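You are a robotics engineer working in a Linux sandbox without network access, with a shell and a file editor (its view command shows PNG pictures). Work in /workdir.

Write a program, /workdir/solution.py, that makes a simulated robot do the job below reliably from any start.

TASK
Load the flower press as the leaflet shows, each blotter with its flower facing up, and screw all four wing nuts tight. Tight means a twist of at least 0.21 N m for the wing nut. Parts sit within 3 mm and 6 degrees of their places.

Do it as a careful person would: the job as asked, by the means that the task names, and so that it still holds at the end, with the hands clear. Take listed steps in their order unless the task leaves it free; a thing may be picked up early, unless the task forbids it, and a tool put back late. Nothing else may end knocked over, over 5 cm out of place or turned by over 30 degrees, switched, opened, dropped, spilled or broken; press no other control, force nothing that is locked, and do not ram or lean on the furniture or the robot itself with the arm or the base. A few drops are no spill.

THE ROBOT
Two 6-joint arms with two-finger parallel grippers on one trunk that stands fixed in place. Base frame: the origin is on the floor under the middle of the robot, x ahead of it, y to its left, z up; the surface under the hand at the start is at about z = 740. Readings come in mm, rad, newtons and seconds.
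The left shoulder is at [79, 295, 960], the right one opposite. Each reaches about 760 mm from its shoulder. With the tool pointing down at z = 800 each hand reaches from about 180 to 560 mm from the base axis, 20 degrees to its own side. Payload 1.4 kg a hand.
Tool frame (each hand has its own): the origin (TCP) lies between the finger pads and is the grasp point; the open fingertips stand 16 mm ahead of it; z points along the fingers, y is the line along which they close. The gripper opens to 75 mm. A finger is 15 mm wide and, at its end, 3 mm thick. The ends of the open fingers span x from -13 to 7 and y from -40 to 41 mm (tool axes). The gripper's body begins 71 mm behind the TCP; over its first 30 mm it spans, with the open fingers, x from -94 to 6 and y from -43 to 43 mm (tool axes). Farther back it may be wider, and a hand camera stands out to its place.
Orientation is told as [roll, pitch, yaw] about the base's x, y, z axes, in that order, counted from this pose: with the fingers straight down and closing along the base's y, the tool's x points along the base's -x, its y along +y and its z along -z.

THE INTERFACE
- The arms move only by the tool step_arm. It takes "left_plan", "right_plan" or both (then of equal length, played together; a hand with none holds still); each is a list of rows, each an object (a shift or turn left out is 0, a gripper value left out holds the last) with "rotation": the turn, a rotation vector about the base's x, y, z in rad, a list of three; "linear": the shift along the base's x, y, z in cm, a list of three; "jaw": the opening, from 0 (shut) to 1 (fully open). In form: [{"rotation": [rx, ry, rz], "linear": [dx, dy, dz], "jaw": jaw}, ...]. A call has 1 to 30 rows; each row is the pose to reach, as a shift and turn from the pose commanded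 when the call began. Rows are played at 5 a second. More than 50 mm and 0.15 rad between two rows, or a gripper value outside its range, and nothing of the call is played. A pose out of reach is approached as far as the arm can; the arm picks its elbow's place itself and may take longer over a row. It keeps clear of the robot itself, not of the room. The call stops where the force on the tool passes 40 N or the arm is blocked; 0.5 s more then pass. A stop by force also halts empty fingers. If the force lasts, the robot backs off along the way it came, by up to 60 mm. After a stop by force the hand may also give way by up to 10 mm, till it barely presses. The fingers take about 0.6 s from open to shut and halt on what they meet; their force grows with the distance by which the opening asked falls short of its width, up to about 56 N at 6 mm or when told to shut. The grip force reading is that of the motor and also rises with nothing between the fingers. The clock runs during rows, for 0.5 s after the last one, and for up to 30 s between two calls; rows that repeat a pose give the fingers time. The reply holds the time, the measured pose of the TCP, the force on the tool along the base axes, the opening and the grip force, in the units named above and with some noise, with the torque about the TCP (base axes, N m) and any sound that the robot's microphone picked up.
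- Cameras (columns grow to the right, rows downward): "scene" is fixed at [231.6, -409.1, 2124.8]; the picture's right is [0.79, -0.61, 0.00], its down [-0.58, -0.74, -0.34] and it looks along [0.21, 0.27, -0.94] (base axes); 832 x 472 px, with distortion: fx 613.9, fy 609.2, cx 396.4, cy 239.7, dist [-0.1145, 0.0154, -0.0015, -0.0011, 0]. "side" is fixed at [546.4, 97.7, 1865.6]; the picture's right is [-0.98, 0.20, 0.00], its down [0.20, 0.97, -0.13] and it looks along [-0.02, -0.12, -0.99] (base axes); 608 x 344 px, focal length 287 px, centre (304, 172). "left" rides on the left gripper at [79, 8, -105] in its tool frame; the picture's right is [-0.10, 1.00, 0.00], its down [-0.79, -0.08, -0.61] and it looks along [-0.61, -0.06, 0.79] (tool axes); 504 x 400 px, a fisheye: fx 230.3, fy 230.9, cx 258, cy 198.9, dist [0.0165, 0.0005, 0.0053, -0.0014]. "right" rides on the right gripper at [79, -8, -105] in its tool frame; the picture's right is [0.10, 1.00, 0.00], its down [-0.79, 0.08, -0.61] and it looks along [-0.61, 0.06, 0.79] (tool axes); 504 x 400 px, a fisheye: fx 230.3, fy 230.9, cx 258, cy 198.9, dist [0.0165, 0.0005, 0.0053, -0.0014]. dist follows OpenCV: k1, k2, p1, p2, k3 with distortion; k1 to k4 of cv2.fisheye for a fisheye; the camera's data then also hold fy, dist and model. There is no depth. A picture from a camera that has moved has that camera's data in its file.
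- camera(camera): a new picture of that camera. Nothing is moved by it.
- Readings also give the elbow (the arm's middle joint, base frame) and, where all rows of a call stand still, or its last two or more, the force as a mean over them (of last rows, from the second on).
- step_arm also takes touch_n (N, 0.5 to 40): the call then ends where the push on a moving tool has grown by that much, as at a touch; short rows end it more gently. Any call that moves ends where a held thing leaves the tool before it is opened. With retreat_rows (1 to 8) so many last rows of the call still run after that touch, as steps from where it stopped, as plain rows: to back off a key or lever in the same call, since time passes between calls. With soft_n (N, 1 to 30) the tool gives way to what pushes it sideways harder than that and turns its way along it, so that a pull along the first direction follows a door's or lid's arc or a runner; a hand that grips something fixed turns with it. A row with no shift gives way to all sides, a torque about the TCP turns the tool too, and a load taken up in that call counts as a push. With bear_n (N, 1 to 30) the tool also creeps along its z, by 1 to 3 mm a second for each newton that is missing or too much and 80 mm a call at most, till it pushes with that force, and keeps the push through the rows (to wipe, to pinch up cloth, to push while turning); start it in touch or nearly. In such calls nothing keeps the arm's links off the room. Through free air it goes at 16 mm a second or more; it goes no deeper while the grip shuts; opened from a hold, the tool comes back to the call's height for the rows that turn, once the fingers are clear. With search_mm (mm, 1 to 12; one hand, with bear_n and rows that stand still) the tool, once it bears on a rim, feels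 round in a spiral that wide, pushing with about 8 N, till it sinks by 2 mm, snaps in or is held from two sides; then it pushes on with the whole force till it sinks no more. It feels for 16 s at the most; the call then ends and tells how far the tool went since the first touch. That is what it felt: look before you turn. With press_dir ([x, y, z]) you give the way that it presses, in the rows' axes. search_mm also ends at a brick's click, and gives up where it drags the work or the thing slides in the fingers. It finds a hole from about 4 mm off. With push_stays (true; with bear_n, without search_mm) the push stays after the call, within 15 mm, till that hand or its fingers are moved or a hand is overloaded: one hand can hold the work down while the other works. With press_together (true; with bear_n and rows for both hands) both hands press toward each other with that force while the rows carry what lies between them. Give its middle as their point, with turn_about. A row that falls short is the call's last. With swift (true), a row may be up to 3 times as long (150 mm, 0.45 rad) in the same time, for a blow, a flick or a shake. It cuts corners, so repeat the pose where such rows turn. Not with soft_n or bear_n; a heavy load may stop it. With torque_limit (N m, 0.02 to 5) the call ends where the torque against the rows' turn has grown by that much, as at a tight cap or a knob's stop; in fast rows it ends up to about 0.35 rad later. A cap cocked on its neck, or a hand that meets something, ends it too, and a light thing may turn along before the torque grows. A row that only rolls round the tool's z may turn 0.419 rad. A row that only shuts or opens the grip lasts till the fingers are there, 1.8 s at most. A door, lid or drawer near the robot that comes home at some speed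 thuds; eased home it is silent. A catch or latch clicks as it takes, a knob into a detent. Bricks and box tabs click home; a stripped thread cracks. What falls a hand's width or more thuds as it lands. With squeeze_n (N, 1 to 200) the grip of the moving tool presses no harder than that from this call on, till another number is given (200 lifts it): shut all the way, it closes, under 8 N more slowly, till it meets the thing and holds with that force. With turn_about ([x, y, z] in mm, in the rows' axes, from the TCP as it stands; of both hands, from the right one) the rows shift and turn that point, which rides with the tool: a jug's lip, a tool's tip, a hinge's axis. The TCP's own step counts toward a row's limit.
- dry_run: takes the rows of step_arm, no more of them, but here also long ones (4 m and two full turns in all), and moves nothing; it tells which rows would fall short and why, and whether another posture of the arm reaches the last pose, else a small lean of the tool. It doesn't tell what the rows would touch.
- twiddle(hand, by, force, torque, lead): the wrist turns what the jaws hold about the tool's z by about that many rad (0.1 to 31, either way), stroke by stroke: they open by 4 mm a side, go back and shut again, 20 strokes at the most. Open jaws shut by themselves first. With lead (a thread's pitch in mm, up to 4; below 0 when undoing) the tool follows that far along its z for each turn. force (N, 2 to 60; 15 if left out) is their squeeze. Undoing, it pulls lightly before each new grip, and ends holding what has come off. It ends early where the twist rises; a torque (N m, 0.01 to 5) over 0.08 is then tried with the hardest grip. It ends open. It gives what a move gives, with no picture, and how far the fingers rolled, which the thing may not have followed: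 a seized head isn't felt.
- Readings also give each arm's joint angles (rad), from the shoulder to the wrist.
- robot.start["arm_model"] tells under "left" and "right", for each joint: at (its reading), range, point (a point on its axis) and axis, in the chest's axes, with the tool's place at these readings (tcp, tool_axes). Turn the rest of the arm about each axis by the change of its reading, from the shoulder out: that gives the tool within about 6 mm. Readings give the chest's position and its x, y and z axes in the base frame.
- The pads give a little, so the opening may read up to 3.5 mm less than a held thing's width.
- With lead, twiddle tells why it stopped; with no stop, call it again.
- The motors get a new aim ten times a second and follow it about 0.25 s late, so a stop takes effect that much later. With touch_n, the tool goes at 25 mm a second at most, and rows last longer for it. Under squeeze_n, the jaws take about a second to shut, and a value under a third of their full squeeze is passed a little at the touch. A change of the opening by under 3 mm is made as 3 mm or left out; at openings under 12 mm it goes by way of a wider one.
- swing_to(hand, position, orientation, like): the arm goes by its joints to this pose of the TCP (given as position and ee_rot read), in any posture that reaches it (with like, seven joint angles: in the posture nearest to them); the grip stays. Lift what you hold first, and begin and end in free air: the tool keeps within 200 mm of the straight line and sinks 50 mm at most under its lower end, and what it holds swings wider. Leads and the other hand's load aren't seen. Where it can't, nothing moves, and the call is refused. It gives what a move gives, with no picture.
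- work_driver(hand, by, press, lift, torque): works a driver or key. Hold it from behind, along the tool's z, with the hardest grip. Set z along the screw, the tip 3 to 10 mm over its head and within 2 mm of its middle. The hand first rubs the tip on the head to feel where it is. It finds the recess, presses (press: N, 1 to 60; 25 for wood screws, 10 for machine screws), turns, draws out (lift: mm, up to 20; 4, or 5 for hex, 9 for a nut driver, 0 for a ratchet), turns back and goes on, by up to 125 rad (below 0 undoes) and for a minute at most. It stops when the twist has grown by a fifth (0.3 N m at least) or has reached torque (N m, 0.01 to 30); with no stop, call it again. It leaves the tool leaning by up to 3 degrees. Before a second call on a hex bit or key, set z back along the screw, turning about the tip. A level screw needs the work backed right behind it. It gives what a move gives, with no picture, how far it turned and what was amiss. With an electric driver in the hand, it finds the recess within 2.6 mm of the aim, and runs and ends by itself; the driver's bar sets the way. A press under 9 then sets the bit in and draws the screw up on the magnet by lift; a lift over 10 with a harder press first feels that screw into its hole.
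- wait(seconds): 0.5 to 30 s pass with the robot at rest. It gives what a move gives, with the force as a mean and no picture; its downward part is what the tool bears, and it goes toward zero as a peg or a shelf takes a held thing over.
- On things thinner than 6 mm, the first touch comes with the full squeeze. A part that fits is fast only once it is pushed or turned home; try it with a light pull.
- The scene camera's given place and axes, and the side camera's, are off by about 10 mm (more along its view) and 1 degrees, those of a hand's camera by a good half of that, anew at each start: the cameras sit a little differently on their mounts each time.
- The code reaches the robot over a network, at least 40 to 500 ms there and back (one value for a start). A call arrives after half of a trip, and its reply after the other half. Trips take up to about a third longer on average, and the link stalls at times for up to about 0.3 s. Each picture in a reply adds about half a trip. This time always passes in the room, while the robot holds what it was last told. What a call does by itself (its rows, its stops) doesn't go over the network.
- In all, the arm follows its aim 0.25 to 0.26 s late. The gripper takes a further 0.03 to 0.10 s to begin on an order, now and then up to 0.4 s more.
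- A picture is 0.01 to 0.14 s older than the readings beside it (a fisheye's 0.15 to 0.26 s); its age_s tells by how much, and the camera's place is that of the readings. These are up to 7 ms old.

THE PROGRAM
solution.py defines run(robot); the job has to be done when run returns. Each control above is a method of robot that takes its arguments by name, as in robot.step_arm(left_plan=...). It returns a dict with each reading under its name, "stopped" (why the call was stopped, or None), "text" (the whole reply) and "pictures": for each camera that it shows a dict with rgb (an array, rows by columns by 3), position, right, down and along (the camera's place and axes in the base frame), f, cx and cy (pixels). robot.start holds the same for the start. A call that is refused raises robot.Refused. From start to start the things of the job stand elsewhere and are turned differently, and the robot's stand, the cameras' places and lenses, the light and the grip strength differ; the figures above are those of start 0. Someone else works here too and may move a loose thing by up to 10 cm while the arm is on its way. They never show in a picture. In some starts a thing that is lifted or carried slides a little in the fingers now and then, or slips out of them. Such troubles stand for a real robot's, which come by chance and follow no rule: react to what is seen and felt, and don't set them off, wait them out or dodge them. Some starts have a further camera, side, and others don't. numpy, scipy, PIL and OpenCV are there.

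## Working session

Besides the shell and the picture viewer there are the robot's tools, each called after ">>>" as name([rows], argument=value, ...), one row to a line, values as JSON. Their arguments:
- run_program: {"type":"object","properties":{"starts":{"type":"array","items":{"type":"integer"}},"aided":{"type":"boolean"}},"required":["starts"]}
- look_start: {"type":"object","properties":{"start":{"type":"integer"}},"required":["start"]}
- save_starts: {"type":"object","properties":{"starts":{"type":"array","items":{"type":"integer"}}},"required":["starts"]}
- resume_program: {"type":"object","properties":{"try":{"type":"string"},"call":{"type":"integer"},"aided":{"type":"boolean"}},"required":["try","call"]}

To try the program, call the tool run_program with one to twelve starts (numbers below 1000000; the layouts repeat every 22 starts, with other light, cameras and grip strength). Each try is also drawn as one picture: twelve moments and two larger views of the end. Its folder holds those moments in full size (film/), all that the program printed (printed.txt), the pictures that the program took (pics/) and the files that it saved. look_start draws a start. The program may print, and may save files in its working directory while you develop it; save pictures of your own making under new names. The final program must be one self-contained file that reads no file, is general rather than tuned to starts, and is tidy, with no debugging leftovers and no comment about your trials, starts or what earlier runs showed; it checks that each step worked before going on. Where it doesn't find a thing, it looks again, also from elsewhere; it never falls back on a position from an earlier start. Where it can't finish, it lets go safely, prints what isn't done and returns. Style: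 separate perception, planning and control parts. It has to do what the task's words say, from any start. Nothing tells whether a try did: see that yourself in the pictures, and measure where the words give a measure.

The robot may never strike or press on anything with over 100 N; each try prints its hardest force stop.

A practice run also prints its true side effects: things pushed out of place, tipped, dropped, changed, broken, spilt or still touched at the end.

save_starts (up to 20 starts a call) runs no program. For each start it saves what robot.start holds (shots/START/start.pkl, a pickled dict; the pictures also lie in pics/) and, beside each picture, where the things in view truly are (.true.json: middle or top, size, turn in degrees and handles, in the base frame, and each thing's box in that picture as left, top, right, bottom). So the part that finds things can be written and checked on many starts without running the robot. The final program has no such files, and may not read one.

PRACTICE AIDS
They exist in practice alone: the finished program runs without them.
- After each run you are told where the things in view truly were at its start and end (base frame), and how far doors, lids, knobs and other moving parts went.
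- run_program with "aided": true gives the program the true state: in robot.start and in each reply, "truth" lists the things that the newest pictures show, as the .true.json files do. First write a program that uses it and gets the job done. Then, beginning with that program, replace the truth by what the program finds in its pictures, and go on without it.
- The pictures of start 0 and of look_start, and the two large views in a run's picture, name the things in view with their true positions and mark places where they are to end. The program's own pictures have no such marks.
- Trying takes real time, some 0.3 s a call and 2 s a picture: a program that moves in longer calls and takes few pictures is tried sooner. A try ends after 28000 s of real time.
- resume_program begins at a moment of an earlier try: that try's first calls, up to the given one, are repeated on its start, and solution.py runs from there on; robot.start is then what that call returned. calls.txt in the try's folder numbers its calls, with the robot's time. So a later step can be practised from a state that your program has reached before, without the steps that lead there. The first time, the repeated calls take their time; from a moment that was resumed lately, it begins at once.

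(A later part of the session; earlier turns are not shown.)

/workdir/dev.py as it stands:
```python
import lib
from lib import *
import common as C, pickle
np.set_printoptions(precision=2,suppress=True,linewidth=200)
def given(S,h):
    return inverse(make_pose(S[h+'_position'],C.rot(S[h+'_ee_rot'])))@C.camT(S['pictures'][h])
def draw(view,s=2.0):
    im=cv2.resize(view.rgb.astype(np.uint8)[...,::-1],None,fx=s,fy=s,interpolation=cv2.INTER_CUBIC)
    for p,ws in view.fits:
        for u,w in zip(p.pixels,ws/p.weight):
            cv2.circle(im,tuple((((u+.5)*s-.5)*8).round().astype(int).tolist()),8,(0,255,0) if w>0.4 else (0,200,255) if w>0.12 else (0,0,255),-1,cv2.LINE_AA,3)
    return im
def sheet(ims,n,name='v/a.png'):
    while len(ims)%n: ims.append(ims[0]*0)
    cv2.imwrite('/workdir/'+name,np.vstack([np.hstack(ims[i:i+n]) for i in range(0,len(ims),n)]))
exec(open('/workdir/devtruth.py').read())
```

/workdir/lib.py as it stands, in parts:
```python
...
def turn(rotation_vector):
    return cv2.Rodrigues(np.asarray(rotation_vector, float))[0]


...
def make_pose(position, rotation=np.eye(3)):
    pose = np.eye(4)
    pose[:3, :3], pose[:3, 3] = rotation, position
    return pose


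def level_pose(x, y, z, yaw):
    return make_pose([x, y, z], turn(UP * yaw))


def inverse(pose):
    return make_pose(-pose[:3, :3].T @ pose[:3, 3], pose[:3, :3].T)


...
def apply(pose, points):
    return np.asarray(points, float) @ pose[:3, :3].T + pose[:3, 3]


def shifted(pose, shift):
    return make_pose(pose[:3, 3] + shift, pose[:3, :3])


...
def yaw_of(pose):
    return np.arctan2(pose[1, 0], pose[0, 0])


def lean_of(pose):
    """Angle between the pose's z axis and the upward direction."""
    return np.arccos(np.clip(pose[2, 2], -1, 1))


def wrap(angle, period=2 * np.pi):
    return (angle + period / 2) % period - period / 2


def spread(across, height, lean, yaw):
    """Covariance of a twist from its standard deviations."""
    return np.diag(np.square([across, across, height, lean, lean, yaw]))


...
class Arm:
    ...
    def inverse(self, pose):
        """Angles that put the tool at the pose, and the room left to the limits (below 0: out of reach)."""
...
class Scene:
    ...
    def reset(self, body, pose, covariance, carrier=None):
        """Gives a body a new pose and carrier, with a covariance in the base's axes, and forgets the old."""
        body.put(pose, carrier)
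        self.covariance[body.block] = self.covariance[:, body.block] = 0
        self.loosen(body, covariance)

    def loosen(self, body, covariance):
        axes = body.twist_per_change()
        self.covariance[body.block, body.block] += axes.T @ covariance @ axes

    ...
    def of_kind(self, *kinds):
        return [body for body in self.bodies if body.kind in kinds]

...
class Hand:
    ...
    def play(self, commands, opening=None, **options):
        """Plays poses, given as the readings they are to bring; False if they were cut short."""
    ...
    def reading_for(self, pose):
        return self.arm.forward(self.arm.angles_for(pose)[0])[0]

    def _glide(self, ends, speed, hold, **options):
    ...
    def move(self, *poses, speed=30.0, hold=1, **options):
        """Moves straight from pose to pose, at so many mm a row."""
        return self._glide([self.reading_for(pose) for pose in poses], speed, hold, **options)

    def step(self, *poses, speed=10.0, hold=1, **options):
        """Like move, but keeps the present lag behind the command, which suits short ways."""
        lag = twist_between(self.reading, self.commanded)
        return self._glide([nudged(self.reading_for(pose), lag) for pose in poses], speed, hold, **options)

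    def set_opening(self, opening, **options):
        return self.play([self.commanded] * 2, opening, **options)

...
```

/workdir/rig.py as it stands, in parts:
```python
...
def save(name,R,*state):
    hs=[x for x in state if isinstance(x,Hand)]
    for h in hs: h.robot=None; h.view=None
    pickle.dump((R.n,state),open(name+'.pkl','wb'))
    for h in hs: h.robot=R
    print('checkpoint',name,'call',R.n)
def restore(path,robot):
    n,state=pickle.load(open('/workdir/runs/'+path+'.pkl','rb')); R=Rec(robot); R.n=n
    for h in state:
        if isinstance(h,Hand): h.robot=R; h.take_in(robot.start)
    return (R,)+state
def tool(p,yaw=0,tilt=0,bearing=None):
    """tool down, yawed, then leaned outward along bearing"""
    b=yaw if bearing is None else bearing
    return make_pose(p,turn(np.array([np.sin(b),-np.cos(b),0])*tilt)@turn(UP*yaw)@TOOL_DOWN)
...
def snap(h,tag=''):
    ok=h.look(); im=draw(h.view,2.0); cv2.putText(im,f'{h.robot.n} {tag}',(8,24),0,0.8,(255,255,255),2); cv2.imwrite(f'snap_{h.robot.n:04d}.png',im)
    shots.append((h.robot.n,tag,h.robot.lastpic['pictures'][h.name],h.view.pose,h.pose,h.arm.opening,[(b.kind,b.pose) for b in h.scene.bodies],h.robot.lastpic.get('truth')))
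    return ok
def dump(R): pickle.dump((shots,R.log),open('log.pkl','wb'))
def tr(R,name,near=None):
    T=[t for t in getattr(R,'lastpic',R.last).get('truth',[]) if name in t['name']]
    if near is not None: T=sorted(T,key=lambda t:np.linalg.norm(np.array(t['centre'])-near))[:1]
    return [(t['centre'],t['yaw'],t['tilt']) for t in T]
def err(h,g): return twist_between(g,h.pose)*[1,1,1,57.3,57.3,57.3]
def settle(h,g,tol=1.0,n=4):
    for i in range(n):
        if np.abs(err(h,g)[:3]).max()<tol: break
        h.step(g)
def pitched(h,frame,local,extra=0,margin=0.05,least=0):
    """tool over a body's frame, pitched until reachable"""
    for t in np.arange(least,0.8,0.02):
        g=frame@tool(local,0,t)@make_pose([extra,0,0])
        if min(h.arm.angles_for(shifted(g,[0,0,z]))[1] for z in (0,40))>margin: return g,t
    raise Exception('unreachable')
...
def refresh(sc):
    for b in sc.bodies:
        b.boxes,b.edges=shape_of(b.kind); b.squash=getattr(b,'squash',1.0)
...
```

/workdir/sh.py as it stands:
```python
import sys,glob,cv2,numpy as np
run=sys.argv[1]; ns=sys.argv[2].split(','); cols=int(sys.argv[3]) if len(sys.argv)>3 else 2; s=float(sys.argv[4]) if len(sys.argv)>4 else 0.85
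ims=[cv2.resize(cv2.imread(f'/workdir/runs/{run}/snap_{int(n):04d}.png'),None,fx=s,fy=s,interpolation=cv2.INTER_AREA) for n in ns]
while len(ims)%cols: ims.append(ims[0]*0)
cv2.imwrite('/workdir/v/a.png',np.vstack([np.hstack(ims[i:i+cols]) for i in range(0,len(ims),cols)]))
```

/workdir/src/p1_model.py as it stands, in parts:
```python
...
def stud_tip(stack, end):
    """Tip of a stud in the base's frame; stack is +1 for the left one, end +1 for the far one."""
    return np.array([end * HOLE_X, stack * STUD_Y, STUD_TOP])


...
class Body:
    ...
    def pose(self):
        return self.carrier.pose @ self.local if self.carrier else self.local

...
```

>>> resume_program(try="009_start6", call=167, aided=true)

```text
start 6: the program ran to its end; ended at 551 s after 366 calls; force stops 0; side effects: none; picture: runs/010_start6/film.png
truly, at the start (base frame, mm): press base middle [551.0, -10.0, 774.0], turned -95.0 degrees; felt pad middle [545.0, 445.0, 756.0], turned -88.0 degrees; pink flower blotter middle [538.0, -331.0, 755.0], turned -90.0 degrees; felt pad middle [547.0, 379.0, 756.0], turned -88.0 degrees; yellow flower blotter middle [538.0, -265.0, 755.0], turned -90.0 degrees; press board middle [553.0, 181.0, 759.0], turned -88.0 degrees; felt pad middle [549.0, 313.0, 756.0], turned -88.0 degrees; blue flower blotter middle [538.0, -463.0, 755.0], turned -90.0 degrees; felt pad middle [551.0, 247.0, 756.0], turned -88.0 degrees; purple flower blotter middle [538.0, -397.0, 755.0], turned -90.0 degrees; press board middle [538.0, -199.0, 759.0], turned -90.0 degrees; brass washer middle [534.0, 125.0, 754.0], turned -88.0 degrees; brass washer middle [574.0, 126.0, 754.0], turned -88.0 degrees; brass washer middle [518.0, -144.0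, 754.0], turned -90.0 degrees; brass washer middle [558.0, -144.0, 754.0], turned -90.0 degrees; wing nut middle [494.0, 124.0, 753.0], turned -88.0 degrees
truly, at the end (base frame, mm): press base middle [348.0, 5.0, 774.0], turned -89.0 degrees; felt pad middle [349.0, -39.0, 775.0], turned -89.0 degrees; pink flower blotter middle [348.0, 50.0, 770.0], turned -89.0 degrees; felt pad middle [348.0, 48.0, 775.0], turned -89.0 degrees; yellow flower blotter middle [348.0, 49.0, 780.0], turned -89.0 degrees; press board middle [346.0, 49.0, 787.0], turned -89.0 degrees; felt pad middle [349.0, -40.0, 765.0], turned -89.0 degrees; blue flower blotter middle [350.0, -40.0, 770.0], turned -89.0 degrees; felt pad middle [347.0, 49.0, 765.0], turned -89.0 degrees; purple flower blotter middle [350.0, -40.0, 780.0], turned -89.0 degrees; press board middle [349.0, -39.0, 788.0], turned -89.0 degrees; brass washer middle [290.0, 48.0, 794.0], turned -90.0 degrees; brass washer middle [405.0, 50.0, 794.0], turned -89.0 degrees; brass washer middle [290.0, -41.0, 794.0], turned -90.0 degrees; brass washer middle [407.0, -37.0, 806.0], turned -74.0 degrees; wing nut middle [494.0, 124.0, 753.0], turned -88.0 degrees
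-1.  -2.   3.2]
466 hover True hole [ 1.18  1.16 -0.46] sup 0.69 0.25 lean 0.4 F [-1.3 -1.6  1.5]
468 hover True hole [-1.82 -1.25  0.15] sup 0.75 0.15 lean 0.6 F [-0.5 -0.3  0.6]
470 hover True hole [0.13 0.16 1.4 ] sup 0.56 0.19 lean 0.1 F [2.3 1.6 1.3]
472 down True hole [ 0.52  0.35 -1.8 ] sup 0.75 0.21 lean 0.2 F [-0.5 -0.1  0.6]
474 hover True hole [-0.32 -0.28 -2.5 ] sup 0.79 0.17 lean 0.3 F [0.4 0.8 0.5]
476 hover True hole [-0.54 -0.04 -1.02] sup 0.78 0.20 lean 0.3 F [-0.8 -0.4 -0.1]
478 hover True hole [-0.36 -0.13  1.9 ] sup 0.58 0.21 lean 0.0 F [ 1.3  1.4 -0.3]
480 down True hole [ 0.61  0.07 -1.88] sup 0.74 0.17 lean 0.3 F [-1.6 -0.6  1.7]
482 hover True hole [-0.25 -0.18 -0.23] sup 0.69 0.21 lean 0.1 F [ 7.1  4.5 -0.7]
484 hover True hole [-1.3  -1.24 -0.33] sup 0.75 0.13 lean 0.3 F [ 1.  -0.6 -1.1]
486 hover True hole [ 0.24 -0.16  3.27] sup 0.62 0.17 lean 0.3 F [-0.1 -1.  -0.9]
488 down True hole [ 0.92  0.35 -2.21] sup 0.71 0.21 lean 0.4 F [0.3 1.5 0.4]
490 hover True hole [-0.13 -0.45 -2.24] sup 0.74 0.17 lean 0.1 F [-5.6 -3.8 -0.2]
492 hover True hole [-0.45 -0.77  1.68] sup 0.62 0.19 lean 0.4 F [ 0.2 -0.3 -0.8]
494 hover True hole [1.69 1.08 3.93] sup 0.65 0.25 lean 0.2 F [ 2.2  0.2 -0.8]
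496 hover True hole [ 0.03 -0.14  1.54] sup 0.60 0.23 lean 0.1 F [ 1.7 -0.2 -0.3]
498 down True hole [ 0.76  0.33 -2.46] sup 0.76 0.18 lean 0.6 F [ 0.1 -0.4  0.5]
500 hover True hole [-0.67 -0.18  0.24] sup 0.70 0.22 lean 0.2 F [-1.1 -1.1 -0.7]
502 hover True hole [-0.54  0.22  1.92] sup 0.58 0.29 lean 0.2 F [-1.2 -0.4 -0.1]
504 down True hole [ 1.18  1.36 -0.85] sup 0.69 0.20 lean 0.3 F [-0.8 -0.9  1.4]
0.09794132294840924 [ 57.98 -44.01  54.93] [([407.0, -37.0, 806.0], -74.0, 55)] [([348.0, 5.0, 774.0], -89.0, 0)]
tilt 0.06 grasp err [ 0.03 -0.41 -0.88  0.09 -0.04 -0.  ]
width 17.4 10.5
lifted [-0.24  0.51 10.07] 0.4530432659787533 17.4 [([518.0, -146.0, 775.0], -90.0, 0)] [ 518.05 -146.51  775.19] 0.7955315916029155
521 above True hole [ 1.14 -0.53 25.89] sup 0.41 0.60 lean 0.5 F [1.6 0.9 0.3]
523 hover True hole [ 1.61  1.39 12.11] sup 0.35 0.60 lean 0.9 F [-0.1 -0.1  1.1]
525 hover True hole [-1.58 -0.9   1.21] sup 0.35 0.57 lean 1.0 F [-0.6 -0.4  0.2]
527 hover True hole [-0.55  0.53  1.65] sup 0.37 0.55 lean 0.6 F [3.3 3.2 0.1]
529 down True hole [-1.1  -0.75 -6.42] sup 0.28 0.56 lean 0.3 F [-1.3 -1.2  0.6]
0.3840731444105762 [-57.9  -44.15  55.21] [([290.0, -41.0, 794.0], -90.0, 0)] [([348.0, 5.0, 774.0], -89.0, 0)]
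checkpoint washers call 533
```

```bash
cd /workdir && cat runs/010_start6/printed.txt | cut -c1-170
```

```text
tilt 0.1 grasp err [-1.02  0.36 -1.19  0.09 -0.12  0.06]
width 40.9 3.7
lifted [-3.3   0.04  8.24] 0.33448614187299924 40.9 [([545.0, 378.0, 776.0], -88.0, 1)] [545.17 377.63 776.3 ] 0.665949357134479
181 above True holes [ 0.43 -0.   26.31  0.43 -0.12 27.13] sup 0.53 0.56 F [-1.   2.1  0.8]
183 hover True holes [ 0.87  0.06  9.72  0.87 -0.2  10.17] sup 0.52 0.69 F [ 0.2 -0.3 -0.1]
185 hover True holes [-0.23  0.72  1.42 -0.23  0.79  1.34] sup 0.52 0.77 F [-0.9  1.2  0. ]
187 down True holes [ 0.76  0.07 -5.63  0.76  0.1  -5.61] sup 0.50 0.76 F [0.2 0.3 0.9]
189 seated True holes [  0.44  -0.47 -29.39   0.44  -0.48 -29.24] sup 0.42 0.59 F [ 3.7 -2.3  1.6]
0.4924638477398762 [ 0.01 43.89 35.31] [([348.0, 48.0, 775.0], -89.0, 0)] [([348.0, 5.0, 774.0], -89.0, 0)]
tilt 0.16 grasp err [ 0.81  0.31  1.4   0.14 -0.33 -0.01]
width 40.9 4.2
lifted [-0.91  0.5   7.54] 0.3348210470193133 40.9 [([542.0, 443.0, 774.0], -88.0, 1)] [541.93 442.89 775.28] 0.9338748792854411
211 above True holes [-1.42  1.2  27.12 -1.42  0.84 26.91] sup 0.48 0.55 F [-2.3  3.3 -0.4]
213 hover True holes [-0.65  0.31 11.11 -0.65 -0.08 11.43] sup 0.49 0.54 F [ 0.  -0.6 -0.5]
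215 hover True holes [ 0.06 -0.3   1.74  0.06 -0.82  2.19] sup 0.49 0.55 F [ 0.  -0.1  1. ]
217 down True holes [-0.02  0.51 -6.69 -0.02  0.45 -7.09] sup 0.49 0.54 F [-1.3  1.4  0.1]
219 seated True holes [  1.04  -0.79 -28.32   1.04  -0.63 -28.94] sup 0.39 0.51 F [ 0.3 -0.3  0.8]
0.6390872863417372 [  0.11 -44.33  34.72] [([349.0, -39.0, 775.0], -89.0, 0)] [([348.0, 5.0, 774.0], -89.0, 0)]
tilt 0.04 grasp err [ 0.26  0.49  0.57  0.01 -0.   -0.05]
width 45.5 10.6
lifted [-0.62  0.05  9.69] 0.6018245037454552 45.5 [([538.0, -265.0, 775.0], -90.0, 0)] [ 538.21 -266.03  775.44] 0.4321184998862556
235 above True holes [-0.25  2.34 26.58 -0.25  2.54 26.71] sup 0.57 0.54 F [-1.5 -1.7 -0.9]
237 hover True holes [-0.55  2.06  9.79 -0.55  2.27 10.08] sup 0.56 0.57 F [0.4 0.4 0. ]
239 hover True holes [-0.67  0.58  2.65 -0.67  0.82  3.06] sup 0.55 0.58 F [-0.9 -0.9 -0.3]
241 hover True holes [ 0.58 -0.42 -0.03  0.58 -0.36  0.04] sup 0.56 0.56 F [ 3.5  4.1 -0.5]
243 hover True holes [-0.19 -1.24  0.46 -0.2  -1.24  0.1 ] sup 0.55 0.57 F [-1.1  0.  -0.7]
245 hover True holes [-0.42 -0.57  0.66 -0.42 -0.38  0.17] sup 0.56 0.58 F [-0.2  0.1 -1.9]
247 hover True holes [0.21 0.56 2.95 0.2  0.04 3.32] sup 0.56 0.59 F [ 0.   1.5 -0.6]
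249 down True holes [ 0.35  0.33 -0.39  0.34 -0.06  0.17] sup 0.55 0.58 F [-1.9 -1.5  0.4]
251 hover True holes [-0.04 -0.6   1.43 -0.04 -0.05  1.36] sup 0.55 0.59 F [-1.6 -1.   0.6]
253 down True holes [-0.02 -0.24 -4.71 -0.02 -0.03 -4.85] sup 0.56 0.56 F [-1.3  0.2  1.3]
255 seated True holes [  0.51   0.7  -23.75   0.51   0.67 -23.74] sup 0.55 0.47 F [-1.3 -0.5  1. ]
0.7647649499537075 [-0.   44.37 40.09] [([349.0, 49.0, 780.0], -89.0, 0)] [([348.0, 5.0, 774.0], -89.0, 0)]
tilt 0.08 grasp err [-0.82 -0.28 -1.97 -0.03  0.14 -0.17]
width 45.5 11.0
lifted [-1.21  0.03  8.43] 0.675668029265275 45.5 [([537.0, -398.0, 775.0], -90.0, 1)] [ 537.75 -398.66  775.47] 0.6712912754645567
274 above True holes [-0.16  0.37 26.27 -0.16  0.4  26.12] sup 0.65 0.72 F [-2.  -0.6  0.3]
276 hover True holes [-0.77 -0.03 10.18 -0.77 -0.19 10.16] sup 0.65 0.69 F [ 0.6 -0.6  0.2]
278 hover True holes [0.34 0.6  3.26 0.34 0.43 3.15] sup 0.63 0.54 F [-0.7 -0.3  0. ]
280 down True holes [ 0.73 -0.71 -6.2   0.73 -0.96 -6.41] sup 0.64 0.67 F [ 0.7 -0.3  0.4]
282 seated True holes [  0.53  -0.15 -23.16   0.53  -0.19 -22.82] sup 0.59 0.55 F [ 0.1 -0.1  1.8]
0.8106006927231996 [  0.3  -44.33  39.86] [([350.0, -39.0, 780.0], -89.0, 0)] [([348.0, 5.0, 774.0], -89.0, 0)]
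tilt 0.08 grasp err [ 0.51 -0.54 -0.22  0.08 -0.03 -0.  ]
width 45.8 10.5
lifted [-1.15  0.03  4.7 ] 0.45248943047052154 45.8 [([535.0, -201.0, 778.0], -90.0, 1)] [ 536.48 -201.82  777.81] 0.6062503492638683
302 above True holes [ 1.42  1.01 23.21  1.42  0.97 22.19] sup 0.48 0.72 F [ 2.   1.1 -1.2]
304 hover True holes [ 2.36  1.76 10.04  2.36  1.79 10.28] sup 0.44 0.71 F [-1.8 -3.2  1.5]
306 hover True holes [-0.86 -1.15  2.61 -0.86 -1.28  2.35] sup 0.44 0.74 F [ 3.   2.1 -0.8]
308 hover True holes [-1.04 -1.2   1.78 -1.04 -1.22  1.24] sup 0.44 0.74 F [-2.4 -1.4 -0.4]
310 hover True holes [ 0.33 -0.23  0.18  0.33 -0.25  0.28] sup 0.41 0.74 F [-0.2 -0.4 -0.1]
312 hover True holes [-0.37 -0.78  0.86 -0.37 -0.91  0.45] sup 0.43 0.76 F [ 0.8 -0.2 -2.1]
314 hover True holes [-0.28 -0.74  2.1  -0.28 -0.76  1.46] sup 0.44 0.72 F [ 0.6 -0.3 -1.2]
316 down True holes [ 2.01  1.49 -0.55  2.01  1.42  0.14] sup 0.38 0.71 F [2.1 2.  1. ]
318 hover True holes [-1.16 -1.17 -0.27 -1.17 -1.17 -1.3 ] sup 0.44 0.75 F [1.5 0.8 0. ]
320 hover True holes [-0.86 -0.89  0.86 -0.86 -0.93  0.23] sup 0.44 0.74 F [ 1.6  1.7 -1.9]
322 hover True holes [-0.53  0.69  3.03 -0.53  0.86  2.67] sup 0.44 0.76 F [ 0.3 -1.5 -2. ]
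324 hover True holes [-0.57  0.64  3.15 -0.57  0.9   2.66] sup 0.45 0.75 F [ 1.1  0.6 -0.9]
326 hover True holes [0.03 1.04 2.85 0.03 1.37 2.94] sup 0.42 0.77 F [ 1.9  1.2 -1.2]
328 down True holes [ 0.67  0.75 -1.27  0.67  0.84 -0.63] sup 0.41 0.75 F [-1.1  0.1  0.5]
330 hover True holes [-0.51 -0.72  0.27 -0.51 -0.44 -0.02] sup 0.43 0.75 F [-1.9 -0.7  0. ]
332 hover True holes [0.49 0.19 2.17 0.49 0.48 1.91] sup 0.44 0.76 F [-1.5 -0.9  0. ]
334 down True holes [ 0.71 -0.85 -5.79  0.71 -1.39 -5.23] sup 0.42 0.76 F [-0.2 -0.2 -0.4]
336 seated True holes [  0.56   0.36 -17.63   0.56   0.   -17.54] sup 0.42 0.62 F [-0.1  0.4  1.7]
0.31756558417222974 [ -0.07 -43.76  47.82] [([349.0, -39.0, 788.0], -89.0, 0)] [([348.0, 5.0, 774.0], -89.0, 0)]
tilt 0.16 grasp err [-0.87 -0.97 -0.97  0.02 -0.   -0.21]
width 45.8 10.6
lifted [-2.53  0.06  6.75] 0.5642909078521651 45.8 [([549.0, 181.0, 780.0], -89.0, 1)] [549.6  180.04 779.19] 0.5708007633849738
356 above True holes [-0.74  1.87 22.53 -0.75  1.44 20.64] sup 0.48 0.64 F [ 0.5 -2.  -0.7]
358 hover True holes [1.14 0.99 8.43 1.14 0.8  8.18] sup 0.41 0.63 F [-2.7  2.2  0.3]
360 hover True holes [ 0.29 -0.2   3.8   0.29 -0.36  3.41] sup 0.41 0.65 F [0.5 0.6 0.4]
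362 down True holes [-0.1  -0.46 -6.76 -0.11 -0.5  -6.22] sup 0.43 0.68 F [ 0.  -0.2  0.1]
364 seated True holes [ -0.9    0.2  -19.71  -0.9    0.27 -19.72] sup 0.37 0.72 F [-1.1  1.1  1.4]
0.21805944329841542 [-0.11 44.06 47.45] [([346.0, 49.0, 788.0], -89.0, 0)] [([348.0, 5.0, 774.0], -89.0, 0)]
checkpoint plates call 367
tilt 0.14 grasp err [-0.84  0.88 -1.44  0.03  0.2   0.05]
width 17.4 9.7
lifted [-0.56 -0.39 11.83] 0.5911767199638985 17.4 [([533.0, 126.0, 773.0], -89.0, 1)] [532.47 125.36 772.98] 0.9574900760333317
382 above True hole [-0.65  0.17 25.82] sup 0.38 0.59 lean 0.3 F [ 3.7 -5.  -1.2]
384 hover True hole [ 0.37 -0.97 11.14] sup 0.39 0.57 lean 0.4 F [-0.4  0.1  0.6]
386 hover True hole [0.34 0.57 2.07] sup 0.49 0.54 lean 0.2 F [ 1.1 -0.4  2. ]
388 down True hole [ 0.2   0.1  -7.59] sup 0.54 0.55 lean 0.7 F [-0.4 -1.   0.4]
0.5973226347165279 [-57.79  44.17  55.6 ] [([290.0, 48.0, 794.0], -90.0, 0)] [([348.0, 5.0, 774.0], -89.0, 0)]
tilt 0.3 grasp err [-0.09 -0.17 -1.54 -0.18 -0.24  0.13]
width 17.4 9.8
lifted [-1.47 -0.01 11.66] 0.7139310353760556 17.4 [([572.0, 128.0, 773.0], -88.0, 1)] [573.15 127.8  772.91] 0.8674148453826559
410 above True hole [-0.93  0.97 24.29] sup 0.55 0.35 lean 1.0 F [ 1.9 -1.3 -0.6]
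412 hover True hole [ 0.58  0.27 12.64] sup 0.59 0.26 lean 0.2 F [-0.7  2.4  1. ]
414 hover True hole [0.47 0.65 1.05] sup 0.75 0.20 lean 0.2 F [-4.6  4.2  0.6]
416 hover True hole [-0.27  0.78  0.46] sup 0.80 0.21 lean 0.3 F [0.5 0.5 0.7]
418 hover True hole [-1.29  0.05  0.99] sup 0.82 0.18 lean 0.4 F [ 0.   1.1 -0.2]
420 hover True hole [-0.51 -0.89  1.21] sup 0.78 0.19 lean 0.1 F [ 2.1 -0.7  0.4]
422 hover True hole [-0.31 -1.02  1.32] sup 0.77 0.14 lean 0.1 F [ 1.2 -0.6  0. ]
424 down True hole [ 0.9  -1.46 -1.15] sup 0.77 0.13 lean 0.5 F [-0.4  0.6  1.1]
426 hover True hole [-0.22 -0.15 -1.37] sup 0.88 0.16 lean 0.2 F [-0.2 -0.1 -0.8]
428 hover True hole [-2.55  1.9  -0.74] sup 0.85 0.18 lean 0.5 F [-4.1  2.5 -0.7]
430 hover True hole [ 0.61 -0.53  5.05] sup 0.68 0.22 lean 0.3 F [ 1.  -0.1 -0.7]
432 hover True hole [1.5  0.36 5.05] sup 0.70 0.20 lean 0.1 F [-0.6  0.3  0.3]
434 hover True hole [1.3  0.45 3.06] sup 0.72 0.23 lean 0.3 F [-0.4  0.6  1.5]
436 down True hole [ 0.68  0.4  -6.47] sup 0.79 0.14 lean 0.2 F [0.9 1.3 1.2]
0.743091317826448 [57.94 44.12 54.7 ] [([405.0, 50.0, 794.0], -89.0, 0)] [([348.0, 5.0, 774.0], -89.0, 0)]
tilt 0.22 grasp err [-0.72  0.11 -1.39 -0.23  0.49  0.14]
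width 17.1 13.0
lifted [-1.01 -0.03 10.43] 0.691308120477827 17.1 [([556.0, -144.0, 773.0], -90.0, 0)] [ 557.01 -145.23  773.54] 0.36686699440080567
452 above True hole [-1.34  0.16 22.01] sup 0.53 0.32 lean 1.0 F [2.2 1.  0. ]
454 hover True hole [1.72 1.65 9.85] sup 0.59 0.31 lean 0.3 F [1.  0.9 0.7]
456 hover True hole [ 0.35 -0.8   3.33] sup 0.75 0.17 lean 0.2 F [ 0.9  0.  -0.5]
458 hover True hole [-0.66 -1.44  0.97] sup 0.68 0.19 lean 0.3 F [0.6 0.8 0.7]
460 hover True hole [-0.92 -0.34  1.87] sup 0.67 0.23 lean 0.0 F [-1.7 -0.8 -0.5]
462 hover True hole [-0.34  0.1   2.61] sup 0.67 0.22 lean 0.2 F [-1.3 -1.1  0.2]
464 down True hole [ 1.15  1.25 -0.54] sup 0.67 0.22 lean 0.5 F [-1.  -2.   3.2]
466 hover True hole [ 1.18  1.16 -0.46] sup 0.69 0.25 lean 0.4 F [-1.3 -1.6  1.5]
468 hover True hole [-1.82 -1.25  0.15] sup 0.75 0.15 lean 0.6 F [-0.5 -0.3  0.6]
470 hover True hole [0.13 0.16 1.4 ] sup 0.56 0.19 lean 0.1 F [2.3 1.6 1.3]
472 down True hole [ 0.52  0.35 -1.8 ] sup 0.75 0.21 lean 0.2 F [-0.5 -0.1  0.6]
474 hover True hole [-0.32 -0.28 -2.5 ] sup 0.79 0.17 lean 0.3 F [0.4 0.8 0.5]
476 hover True hole [-0.54 -0.04 -1.02] sup 0.78 0.20 lean 0.3 F [-0.8 -0.4 -0.1]
478 hover True hole [-0.36 -0.13  1.9 ] sup 0.58 0.21 lean 0.0 F [ 1.3  1.4 -0.3]
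480 down True hole [ 0.61  0.07 -1.88] sup 0.74 0.17 lean 0.3 F [-1.6 -0.6  1.7]
482 hover True hole [-0.25 -0.18 -0.23] sup 0.69 0.21 lean 0.1 F [ 7.1  4.5 -0.7]
484 hover True hole [-1.3  -1.24 -0.33] sup 0.75 0.13 lean 0.3 F [ 1.  -0.6 -1.1]
486 hover True hole [ 0.24 -0.16  3.27] sup 0.62 0.17 lean 0.3 F [-0.1 -1.  -0.9]
488 down True hole [ 0.92  0.35 -2.21] sup 0.71 0.21 lean 0.4 F [0.3 1.5 0.4]
490 hover True hole [-0.13 -0.45 -2.24] sup 0.74 0.17 lean 0.1 F [-5.6 -3.8 -0.2]
492 hover True hole [-0.45 -0.77  1.68] sup 0.62 0.19 lean 0.4 F [ 0.2 -0.3 -0.8]
494 hover True hole [1.69 1.08 3.93] sup 0.65 0.25 lean 0.2 F [ 2.2  0.2 -0.8]
496 hover True hole [ 0.03 -0.14  1.54] sup 0.60 0.23 lean 0.1 F [ 1.7 -0.2 -0.3]
498 down True hole [ 0.76  0.33 -2.46] sup 0.76 0.18 lean 0.6 F [ 0.1 -0.4  0.5]
500 hover True hole [-0.67 -0.18  0.24] sup 0.70 0.22 lean 0.2 F [-1.1 -1.1 -0.7]
502 hover True hole [-0.54  0.22  1.92] sup 0.58 0.29 lean 0.2 F [-1.2 -0.4 -0.1]
504 down True hole [ 1.18  1.36 -0.85] sup 0.69 0.20 lean 0.3 F [-0.8 -0.9  1.4]
0.09794132294840924 [ 57.98 -44.01  54.93] [([407.0, -37.0, 806.0], -74.0, 55)] [([348.0, 5.0, 774.0], -89.0, 0)]
tilt 0.06 grasp err [ 0.03 -0.41 -0.88  0.09 -0.04 -0.  ]
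width 17.4 10.5
lifted [-0.24  0.51 10.07] 0.4530432659787533 17.4 [([518.0, -146.0, 775.0], -90.0, 0)] [ 518.05 -146.51  775.19] 0.7955315916029155
521 above True hole [ 1.14 -0.53 25.89] sup 0.41 0.60 lean 0.5 F [1.6 0.9 0.3]
523 hover True hole [ 1.61  1.39 12.11] sup 0.35 0.60 lean 0.9 F [-0.1 -0.1  1.1]
525 hover True hole [-1.58 -0.9   1.21] sup 0.35 0.57 lean 1.0 F [-0.6 -0.4  0.2]
527 hover True hole [-0.55  0.53  1.65] sup 0.37 0.55 lean 0.6 F [3.3 3.2 0.1]
529 down True hole [-1.1  -0.75 -6.42] sup 0.28 0.56 lean 0.3 F [-1.3 -1.2  0.6]
0.3840731444105762 [-57.9  -44.15  55.21] [([290.0, -41.0, 794.0], -90.0, 0)] [([348.0, 5.0, 774.0], -89.0, 0)]
checkpoint washers call 533
```

```bash
cd /workdir && python sh.py 010_start6 386,454,470,488
```

```text
(no output)
```

View /workdir/v/a.png

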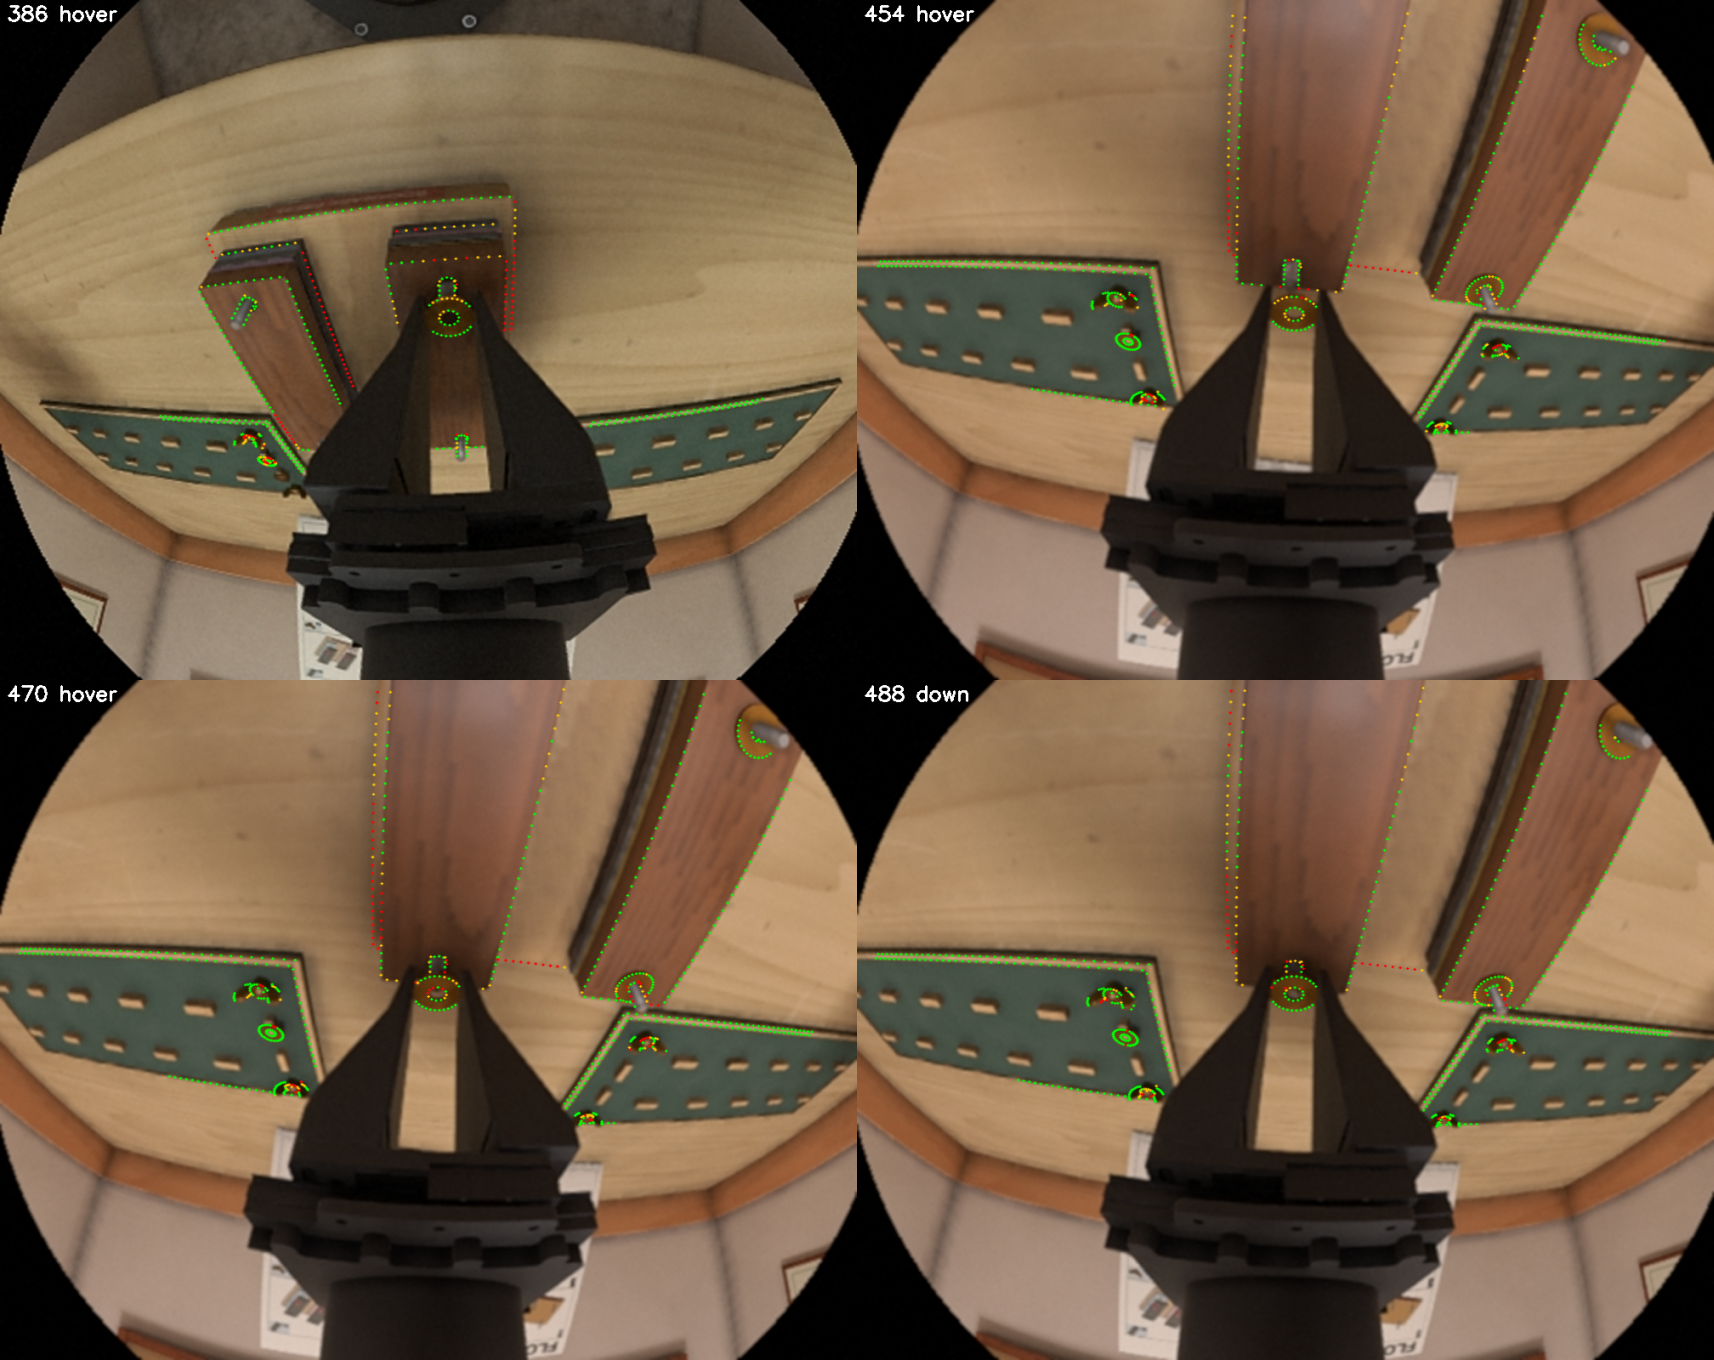

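```bash
cd /workdir
cat >> rig.py <<'EOF'
def pick_nut(h,w,squeeze=15):
    sc=h.scene; R=h.robot
    fr=lambda: level_pose(*w.position,wrap(yaw_of(w.pose),np.pi)); _,t=pitched(h,fr(),[0,0,12],margin=0.03)
    goal=lambda: fr()@tool([0,0,4],0,t)@make_pose([1,0,-9])
    h.move(shifted(h.pose,[0,0,max(0,860-h.pose[2,3])]),shifted(goal(),[0,0,80]),opening=42); snap(h,'over')
    h.move(shifted(goal(),[0,0,26])); snap(h,'near'); settle(h,shifted(goal(),[0,0,20]),1.5)
    h.step(goal(),speed=8); settle(h,goal(),1.0); snap(h,'at'); print('tilt',t,'grasp err',err(h,goal()))
    h.set_opening(0,squeeze_n=squeeze); print('width',h.arm.opening,h.robot.last[h.name+'_grasp_force'])
    sc.reset(w,w.pose,spread(.5,.3,0.02,0.05),h.arm)
    h.move(shifted(h.pose,[0,0,25]),speed=8); snap(h,'lifted'); print('lifted',w.local[:3,3],w.support,h.arm.opening,tr(R,'nut',w.position),w.position,np.degrees(lean_of(w.pose)))
def roll(h,angle,dz=0,rate=0.4,hold=1,**kw):
    n=int(np.ceil(abs(angle)/rate)); c=h.commanded
    cs=[c@make_pose([0,0,dz*(i+1)/n],turn(UP*angle*(i+1)/n)) for i in range(n)]
    return h.play(cs+cs[-1:]*hold,**kw)
EOF
cat > solution.py <<'EOF'
import sys; sys.path.insert(0,'/workdir')
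from rig import *
def run(robot):
    R,sc,L,Rt=restore('010_start6/washers',robot); refresh(sc)
    base=sc.of_kind('base')[0]; h=L
    try:
        w=sc.of_kind('nut')[0]; pick_nut(h,w); stack,end=1,-1
        goal=lambda z: base.pose@level_pose(*(stud_tip(stack,end)+[0,0,8+z]),0.9)@inverse(w.local)
        def look(tag):
            sc.loosen(w,spread(.05,.05,.003,.003)); sc.loosen(base,spread(.2,1e-3,1e-5,.002)); ok=snap(h,tag); e=apply(inverse(base.pose)@w.pose,[0,0,-8])-stud_tip(stack,end)
            print(R.n,tag,ok,'foot',e,'sup %.2f %.2f'%(w.support,base.support),'lean %.1f'%np.degrees(lean_of(w.pose)),'F',h.force,'T',R.last['left_torque'],tr(R,'nut'),tr(R,'base')); return e
        h.move(shifted(h.pose,[0,0,60]),goal(25),speed=25); look('above'); h.move(goal(8)); look('hover')
        for i in range(6):
            h.step(goal(2.5)); e=look('hover')
            if np.linalg.norm(e[:2])<0.6 and e[2]>0.5: break
        save('hover',R,sc,L,Rt)
        h.step(goal(-6),speed=3); e=look('down')
        for k in range(4):
            roll(h,0.75,rate=0.14); look('turned')
        h.set_opening(44); sc.reset(w,w.pose,spread(.5,.5,0.02,0.05),base); look('open')
        h.step(shifted(h.pose,[0,0,20])); look('up'); h.step(shifted(h.pose,[0,0,20])); look('up')
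        save('started',R,sc,L,Rt)
    finally: dump(R)
EOF
```

```text
(no output)
```

>>> resume_program(try="010_start6", call=533, aided=true)

```text
start 6: the program ran to its end; ended at 588 s after 38 calls; force stops 0; side effects: none; picture: runs/011_start6/film.png
truly, at the start (base frame, mm): press base middle [551.0, -10.0, 774.0], turned -95.0 degrees; felt pad middle [545.0, 445.0, 756.0], turned -88.0 degrees; pink flower blotter middle [538.0, -331.0, 755.0], turned -90.0 degrees; felt pad middle [547.0, 379.0, 756.0], turned -88.0 degrees; yellow flower blotter middle [538.0, -265.0, 755.0], turned -90.0 degrees; press board middle [553.0, 181.0, 759.0], turned -88.0 degrees; felt pad middle [549.0, 313.0, 756.0], turned -88.0 degrees; blue flower blotter middle [538.0, -463.0, 755.0], turned -90.0 degrees; felt pad middle [551.0, 247.0, 756.0], turned -88.0 degrees; purple flower blotter middle [538.0, -397.0, 755.0], turned -90.0 degrees; press board middle [538.0, -199.0, 759.0], turned -90.0 degrees; brass washer middle [534.0, 125.0, 754.0], turned -88.0 degrees; brass washer middle [574.0, 126.0, 754.0], turned -88.0 degrees; brass washer middle [518.0, -144.0, 754.0], turned -90.0 degrees; brass washer middle [558.0, -144.0, 754.0], turned -90.0 degrees; wing nut middle [494.0, 124.0, 753.0], turned -88.0 degrees
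truly, at the end (base frame, mm): press base middle [348.0, 5.0, 774.0], turned -89.0 degrees; felt pad middle [349.0, -39.0, 775.0], turned -89.0 degrees; pink flower blotter middle [348.0, 50.0, 770.0], turned -89.0 degrees; felt pad middle [348.0, 48.0, 775.0], turned -89.0 degrees; yellow flower blotter middle [349.0, 49.0, 780.0], turned -89.0 degrees; press board middle [346.0, 49.0, 787.0], turned -89.0 degrees; felt pad middle [349.0, -40.0, 765.0], turned -89.0 degrees; blue flower blotter middle [350.0, -40.0, 770.0], turned -89.0 degrees; felt pad middle [347.0, 49.0, 765.0], turned -89.0 degrees; purple flower blotter middle [350.0, -40.0, 780.0], turned -89.0 degrees; press board middle [349.0, -39.0, 787.0], turned -89.0 degrees; brass washer middle [290.0, 48.0, 794.0], turned -90.0 degrees; brass washer middle [405.0, 50.0, 794.0], turned -89.0 degrees; brass washer middle [290.0, -41.0, 794.0], turned -90.0 degrees; brass washer middle [407.0, -37.0, 806.0], turned -75.0 degrees; wing nut middle [225.0, -11.0, 746.0], turned -151.0 degrees
773.62] 0.4615224921691217
545 above True foot [ 0.58  1.63 24.12] sup 0.31 0.60 lean 0.3 F [ 5.3 -2.9 -0.8] T [0.03, 0.03, -0.04] [([290.0, 50.0, 840.0], -37.0, 1)] [([348.0, 5.0, 774.0], -89.0, 0)]
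547 hover True foot [0.04 1.07 8.79] sup 0.37 0.60 lean 0.3 F [-0.4  0.   1. ] T [0.0, -0.02, 0.04] [([290.0, 49.0, 824.0], -37.0, 1)] [([348.0, 5.0, 774.0], -89.0, 0)]
549 hover True foot [0.91 0.17 3.28] sup 0.37 0.56 lean 0.5 F [-0.6 -0.2  0.8] T [0.02, 0.0, -0.01] [([291.0, 48.0, 819.0], -37.0, 1)] [([348.0, 5.0, 774.0], -89.0, 0)]
551 hover True foot [-0.91  0.61  0.8 ] sup 0.45 0.58 lean 0.5 F [-0.9  1.4  0.2] T [0.01, 0.03, 0.03] [([289.0, 48.0, 816.0], -38.0, 0)] [([348.0, 5.0, 774.0], -89.0, 0)]
553 hover True foot [ 0.47 -0.54  1.17] sup 0.42 0.55 lean 0.2 F [ 1.1 -1.3 -2.1] T [-0.04, -0.05, -0.01] [([290.0, 47.0, 817.0], -38.0, 0)] [([348.0, 5.0, 774.0], -89.0, 0)]
555 hover True foot [-0.19  0.03  2.  ] sup 0.43 0.56 lean 0.3 F [ 0.4 -1.1 -0.8] T [0.0, -0.03, 0.0] [([290.0, 48.0, 818.0], -38.0, 0)] [([348.0, 5.0, 774.0], -89.0, 0)]
checkpoint hover call 555
557 down True foot [ 1.   -0.92 -0.36] sup 0.40 0.59 lean 0.2 F [-2.5  2.   3.7] T [0.09, 0.01, 0.01] [([291.0, 47.0, 816.0], -38.0, 0)] [([348.0, 5.0, 774.0], -89.0, 0)]
559 turned True foot [-0.76 -0.92 -0.32] sup 0.41 0.68 lean 0.4 F [-1.8  1.2  2.9] T [0.08, -0.05, 0.04] [([289.0, 46.0, 816.0], -81.0, 1)] [([348.0, 5.0, 774.0], -89.0, 0)]
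561 turned False foot [-0.72 -1.88 -0.22] sup 0.29 0.42 lean 0.7 F [-0.3  1.3  2.2] T [0.0, -0.06, 0.01] [([288.0, 46.0, 816.0], -123.0, 1)] [([348.0, 5.0, 774.0], -89.0, 0)]
563 turned True foot [-2.32 -2.33 -0.3 ] sup 0.26 0.50 lean 0.6 F [-0.9  3.4  1.5] T [-0.02, 0.03, -0.06] [([287.0, 45.0, 816.0], -166.0, 0)] [([348.0, 5.0, 774.0], -89.0, 0)]
565 turned True foot [-2.53 -1.67 -0.04] sup 0.23 0.55 lean 0.8 F [ 0.3 -0.1  0.7] T [0.02, 0.03, -0.04] [([287.0, 46.0, 816.0], 151.0, 0)] [([348.0, 5.0, 774.0], -89.0, 0)]
567 open True foot [-1.9  -3.94 -1.09] sup 0.07 0.57 lean 1.4 F [-0.7  1.4  0.2] T [-0.04, -0.02, 0.04] [([225.0, -11.0, 746.0], -151.0, 90)] [([348.0, 5.0, 774.0], -89.0, 0)]
569 up True foot [-1.93 -3.88 -1.11] sup 0.09 0.54 lean 1.3 F [ 0.9 -0.3 -1.1] T [0.01, -0.02, 0.0] [([225.0, -11.0, 746.0], -151.0, 90)] [([348.0, 5.0, 774.0], -89.0, 0)]
571 up True foot [-1.9  -3.9  -1.12] sup 0.05 0.56 lean 1.3 F [-0.6 -0.4 -0.6] T [0.0, 0.01, -0.01] [([225.0, -11.0, 746.0], -151.0, 90)] [([348.0, 5.0, 774.0], -89.0, 0)]
checkpoint started call 571
```

```bash
cd /workdir && cat > solution.py <<'EOF'
import sys; sys.path.insert(0,'/workdir')
from rig import *
def run(robot):
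    R,sc,L,Rt=restore('011_start6/hover',robot); refresh(sc)
    base=sc.of_kind('base')[0]; h=L
    try:
        w=sc.of_kind('nut')[0]; stack,end=1,-1
        goal=lambda z: base.pose@level_pose(*(stud_tip(stack,end)+[0,0,8+z]),0.9)@inverse(w.local)
        foot=lambda: apply(inverse(base.pose)@w.pose,[0,0,-8])-stud_tip(stack,end)
        def look(tag):
            sc.loosen(w,spread(.05,.05,.003,.003)); sc.loosen(base,spread(.2,1e-3,1e-5,.002)); ok=snap(h,tag); e=foot()
            print(R.n,tag,ok,'foot',e,'sup %.2f %.2f'%(w.support,base.support),'lean %.1f'%np.degrees(lean_of(w.pose)),'F',h.force,'T',R.last['left_torque'],tr(R,'nut'),tr(R,'base')); return e
        g=h.reading_for(goal(6))
        for name,off,speed in (('up8 fast',[0,0,8],10),('up8 slow',[0,0,8],2),('diag slow',[4,4,8],2),('diag fast',[4,4,8],10),('up20',[0,0,20],5)):
            E=[]
            for i in range(7):
                h._glide([shifted(g,off)],10,1); h._glide([g],speed,1); E.append(h.reading[:3,3]-g[:3,3])
            print(name,'mean',np.mean(E,0),'sd',np.std(E,0)); print(np.array(E).T)
        fix=np.zeros(3)
        for i in range(8):
            h.move(shifted(goal(8),fix)); h.move(shifted(goal(-5),fix),speed=3); e=look('peck')
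            if e[2]<-1.2 or np.linalg.norm(e[:2])<0.35: break
            fix[:2]-=0.8*(base.pose[:3,:3]@e)[:2]
        save('pecked',R,sc,L,Rt)
    finally: dump(R)
EOF
```

```text
(no output)
```

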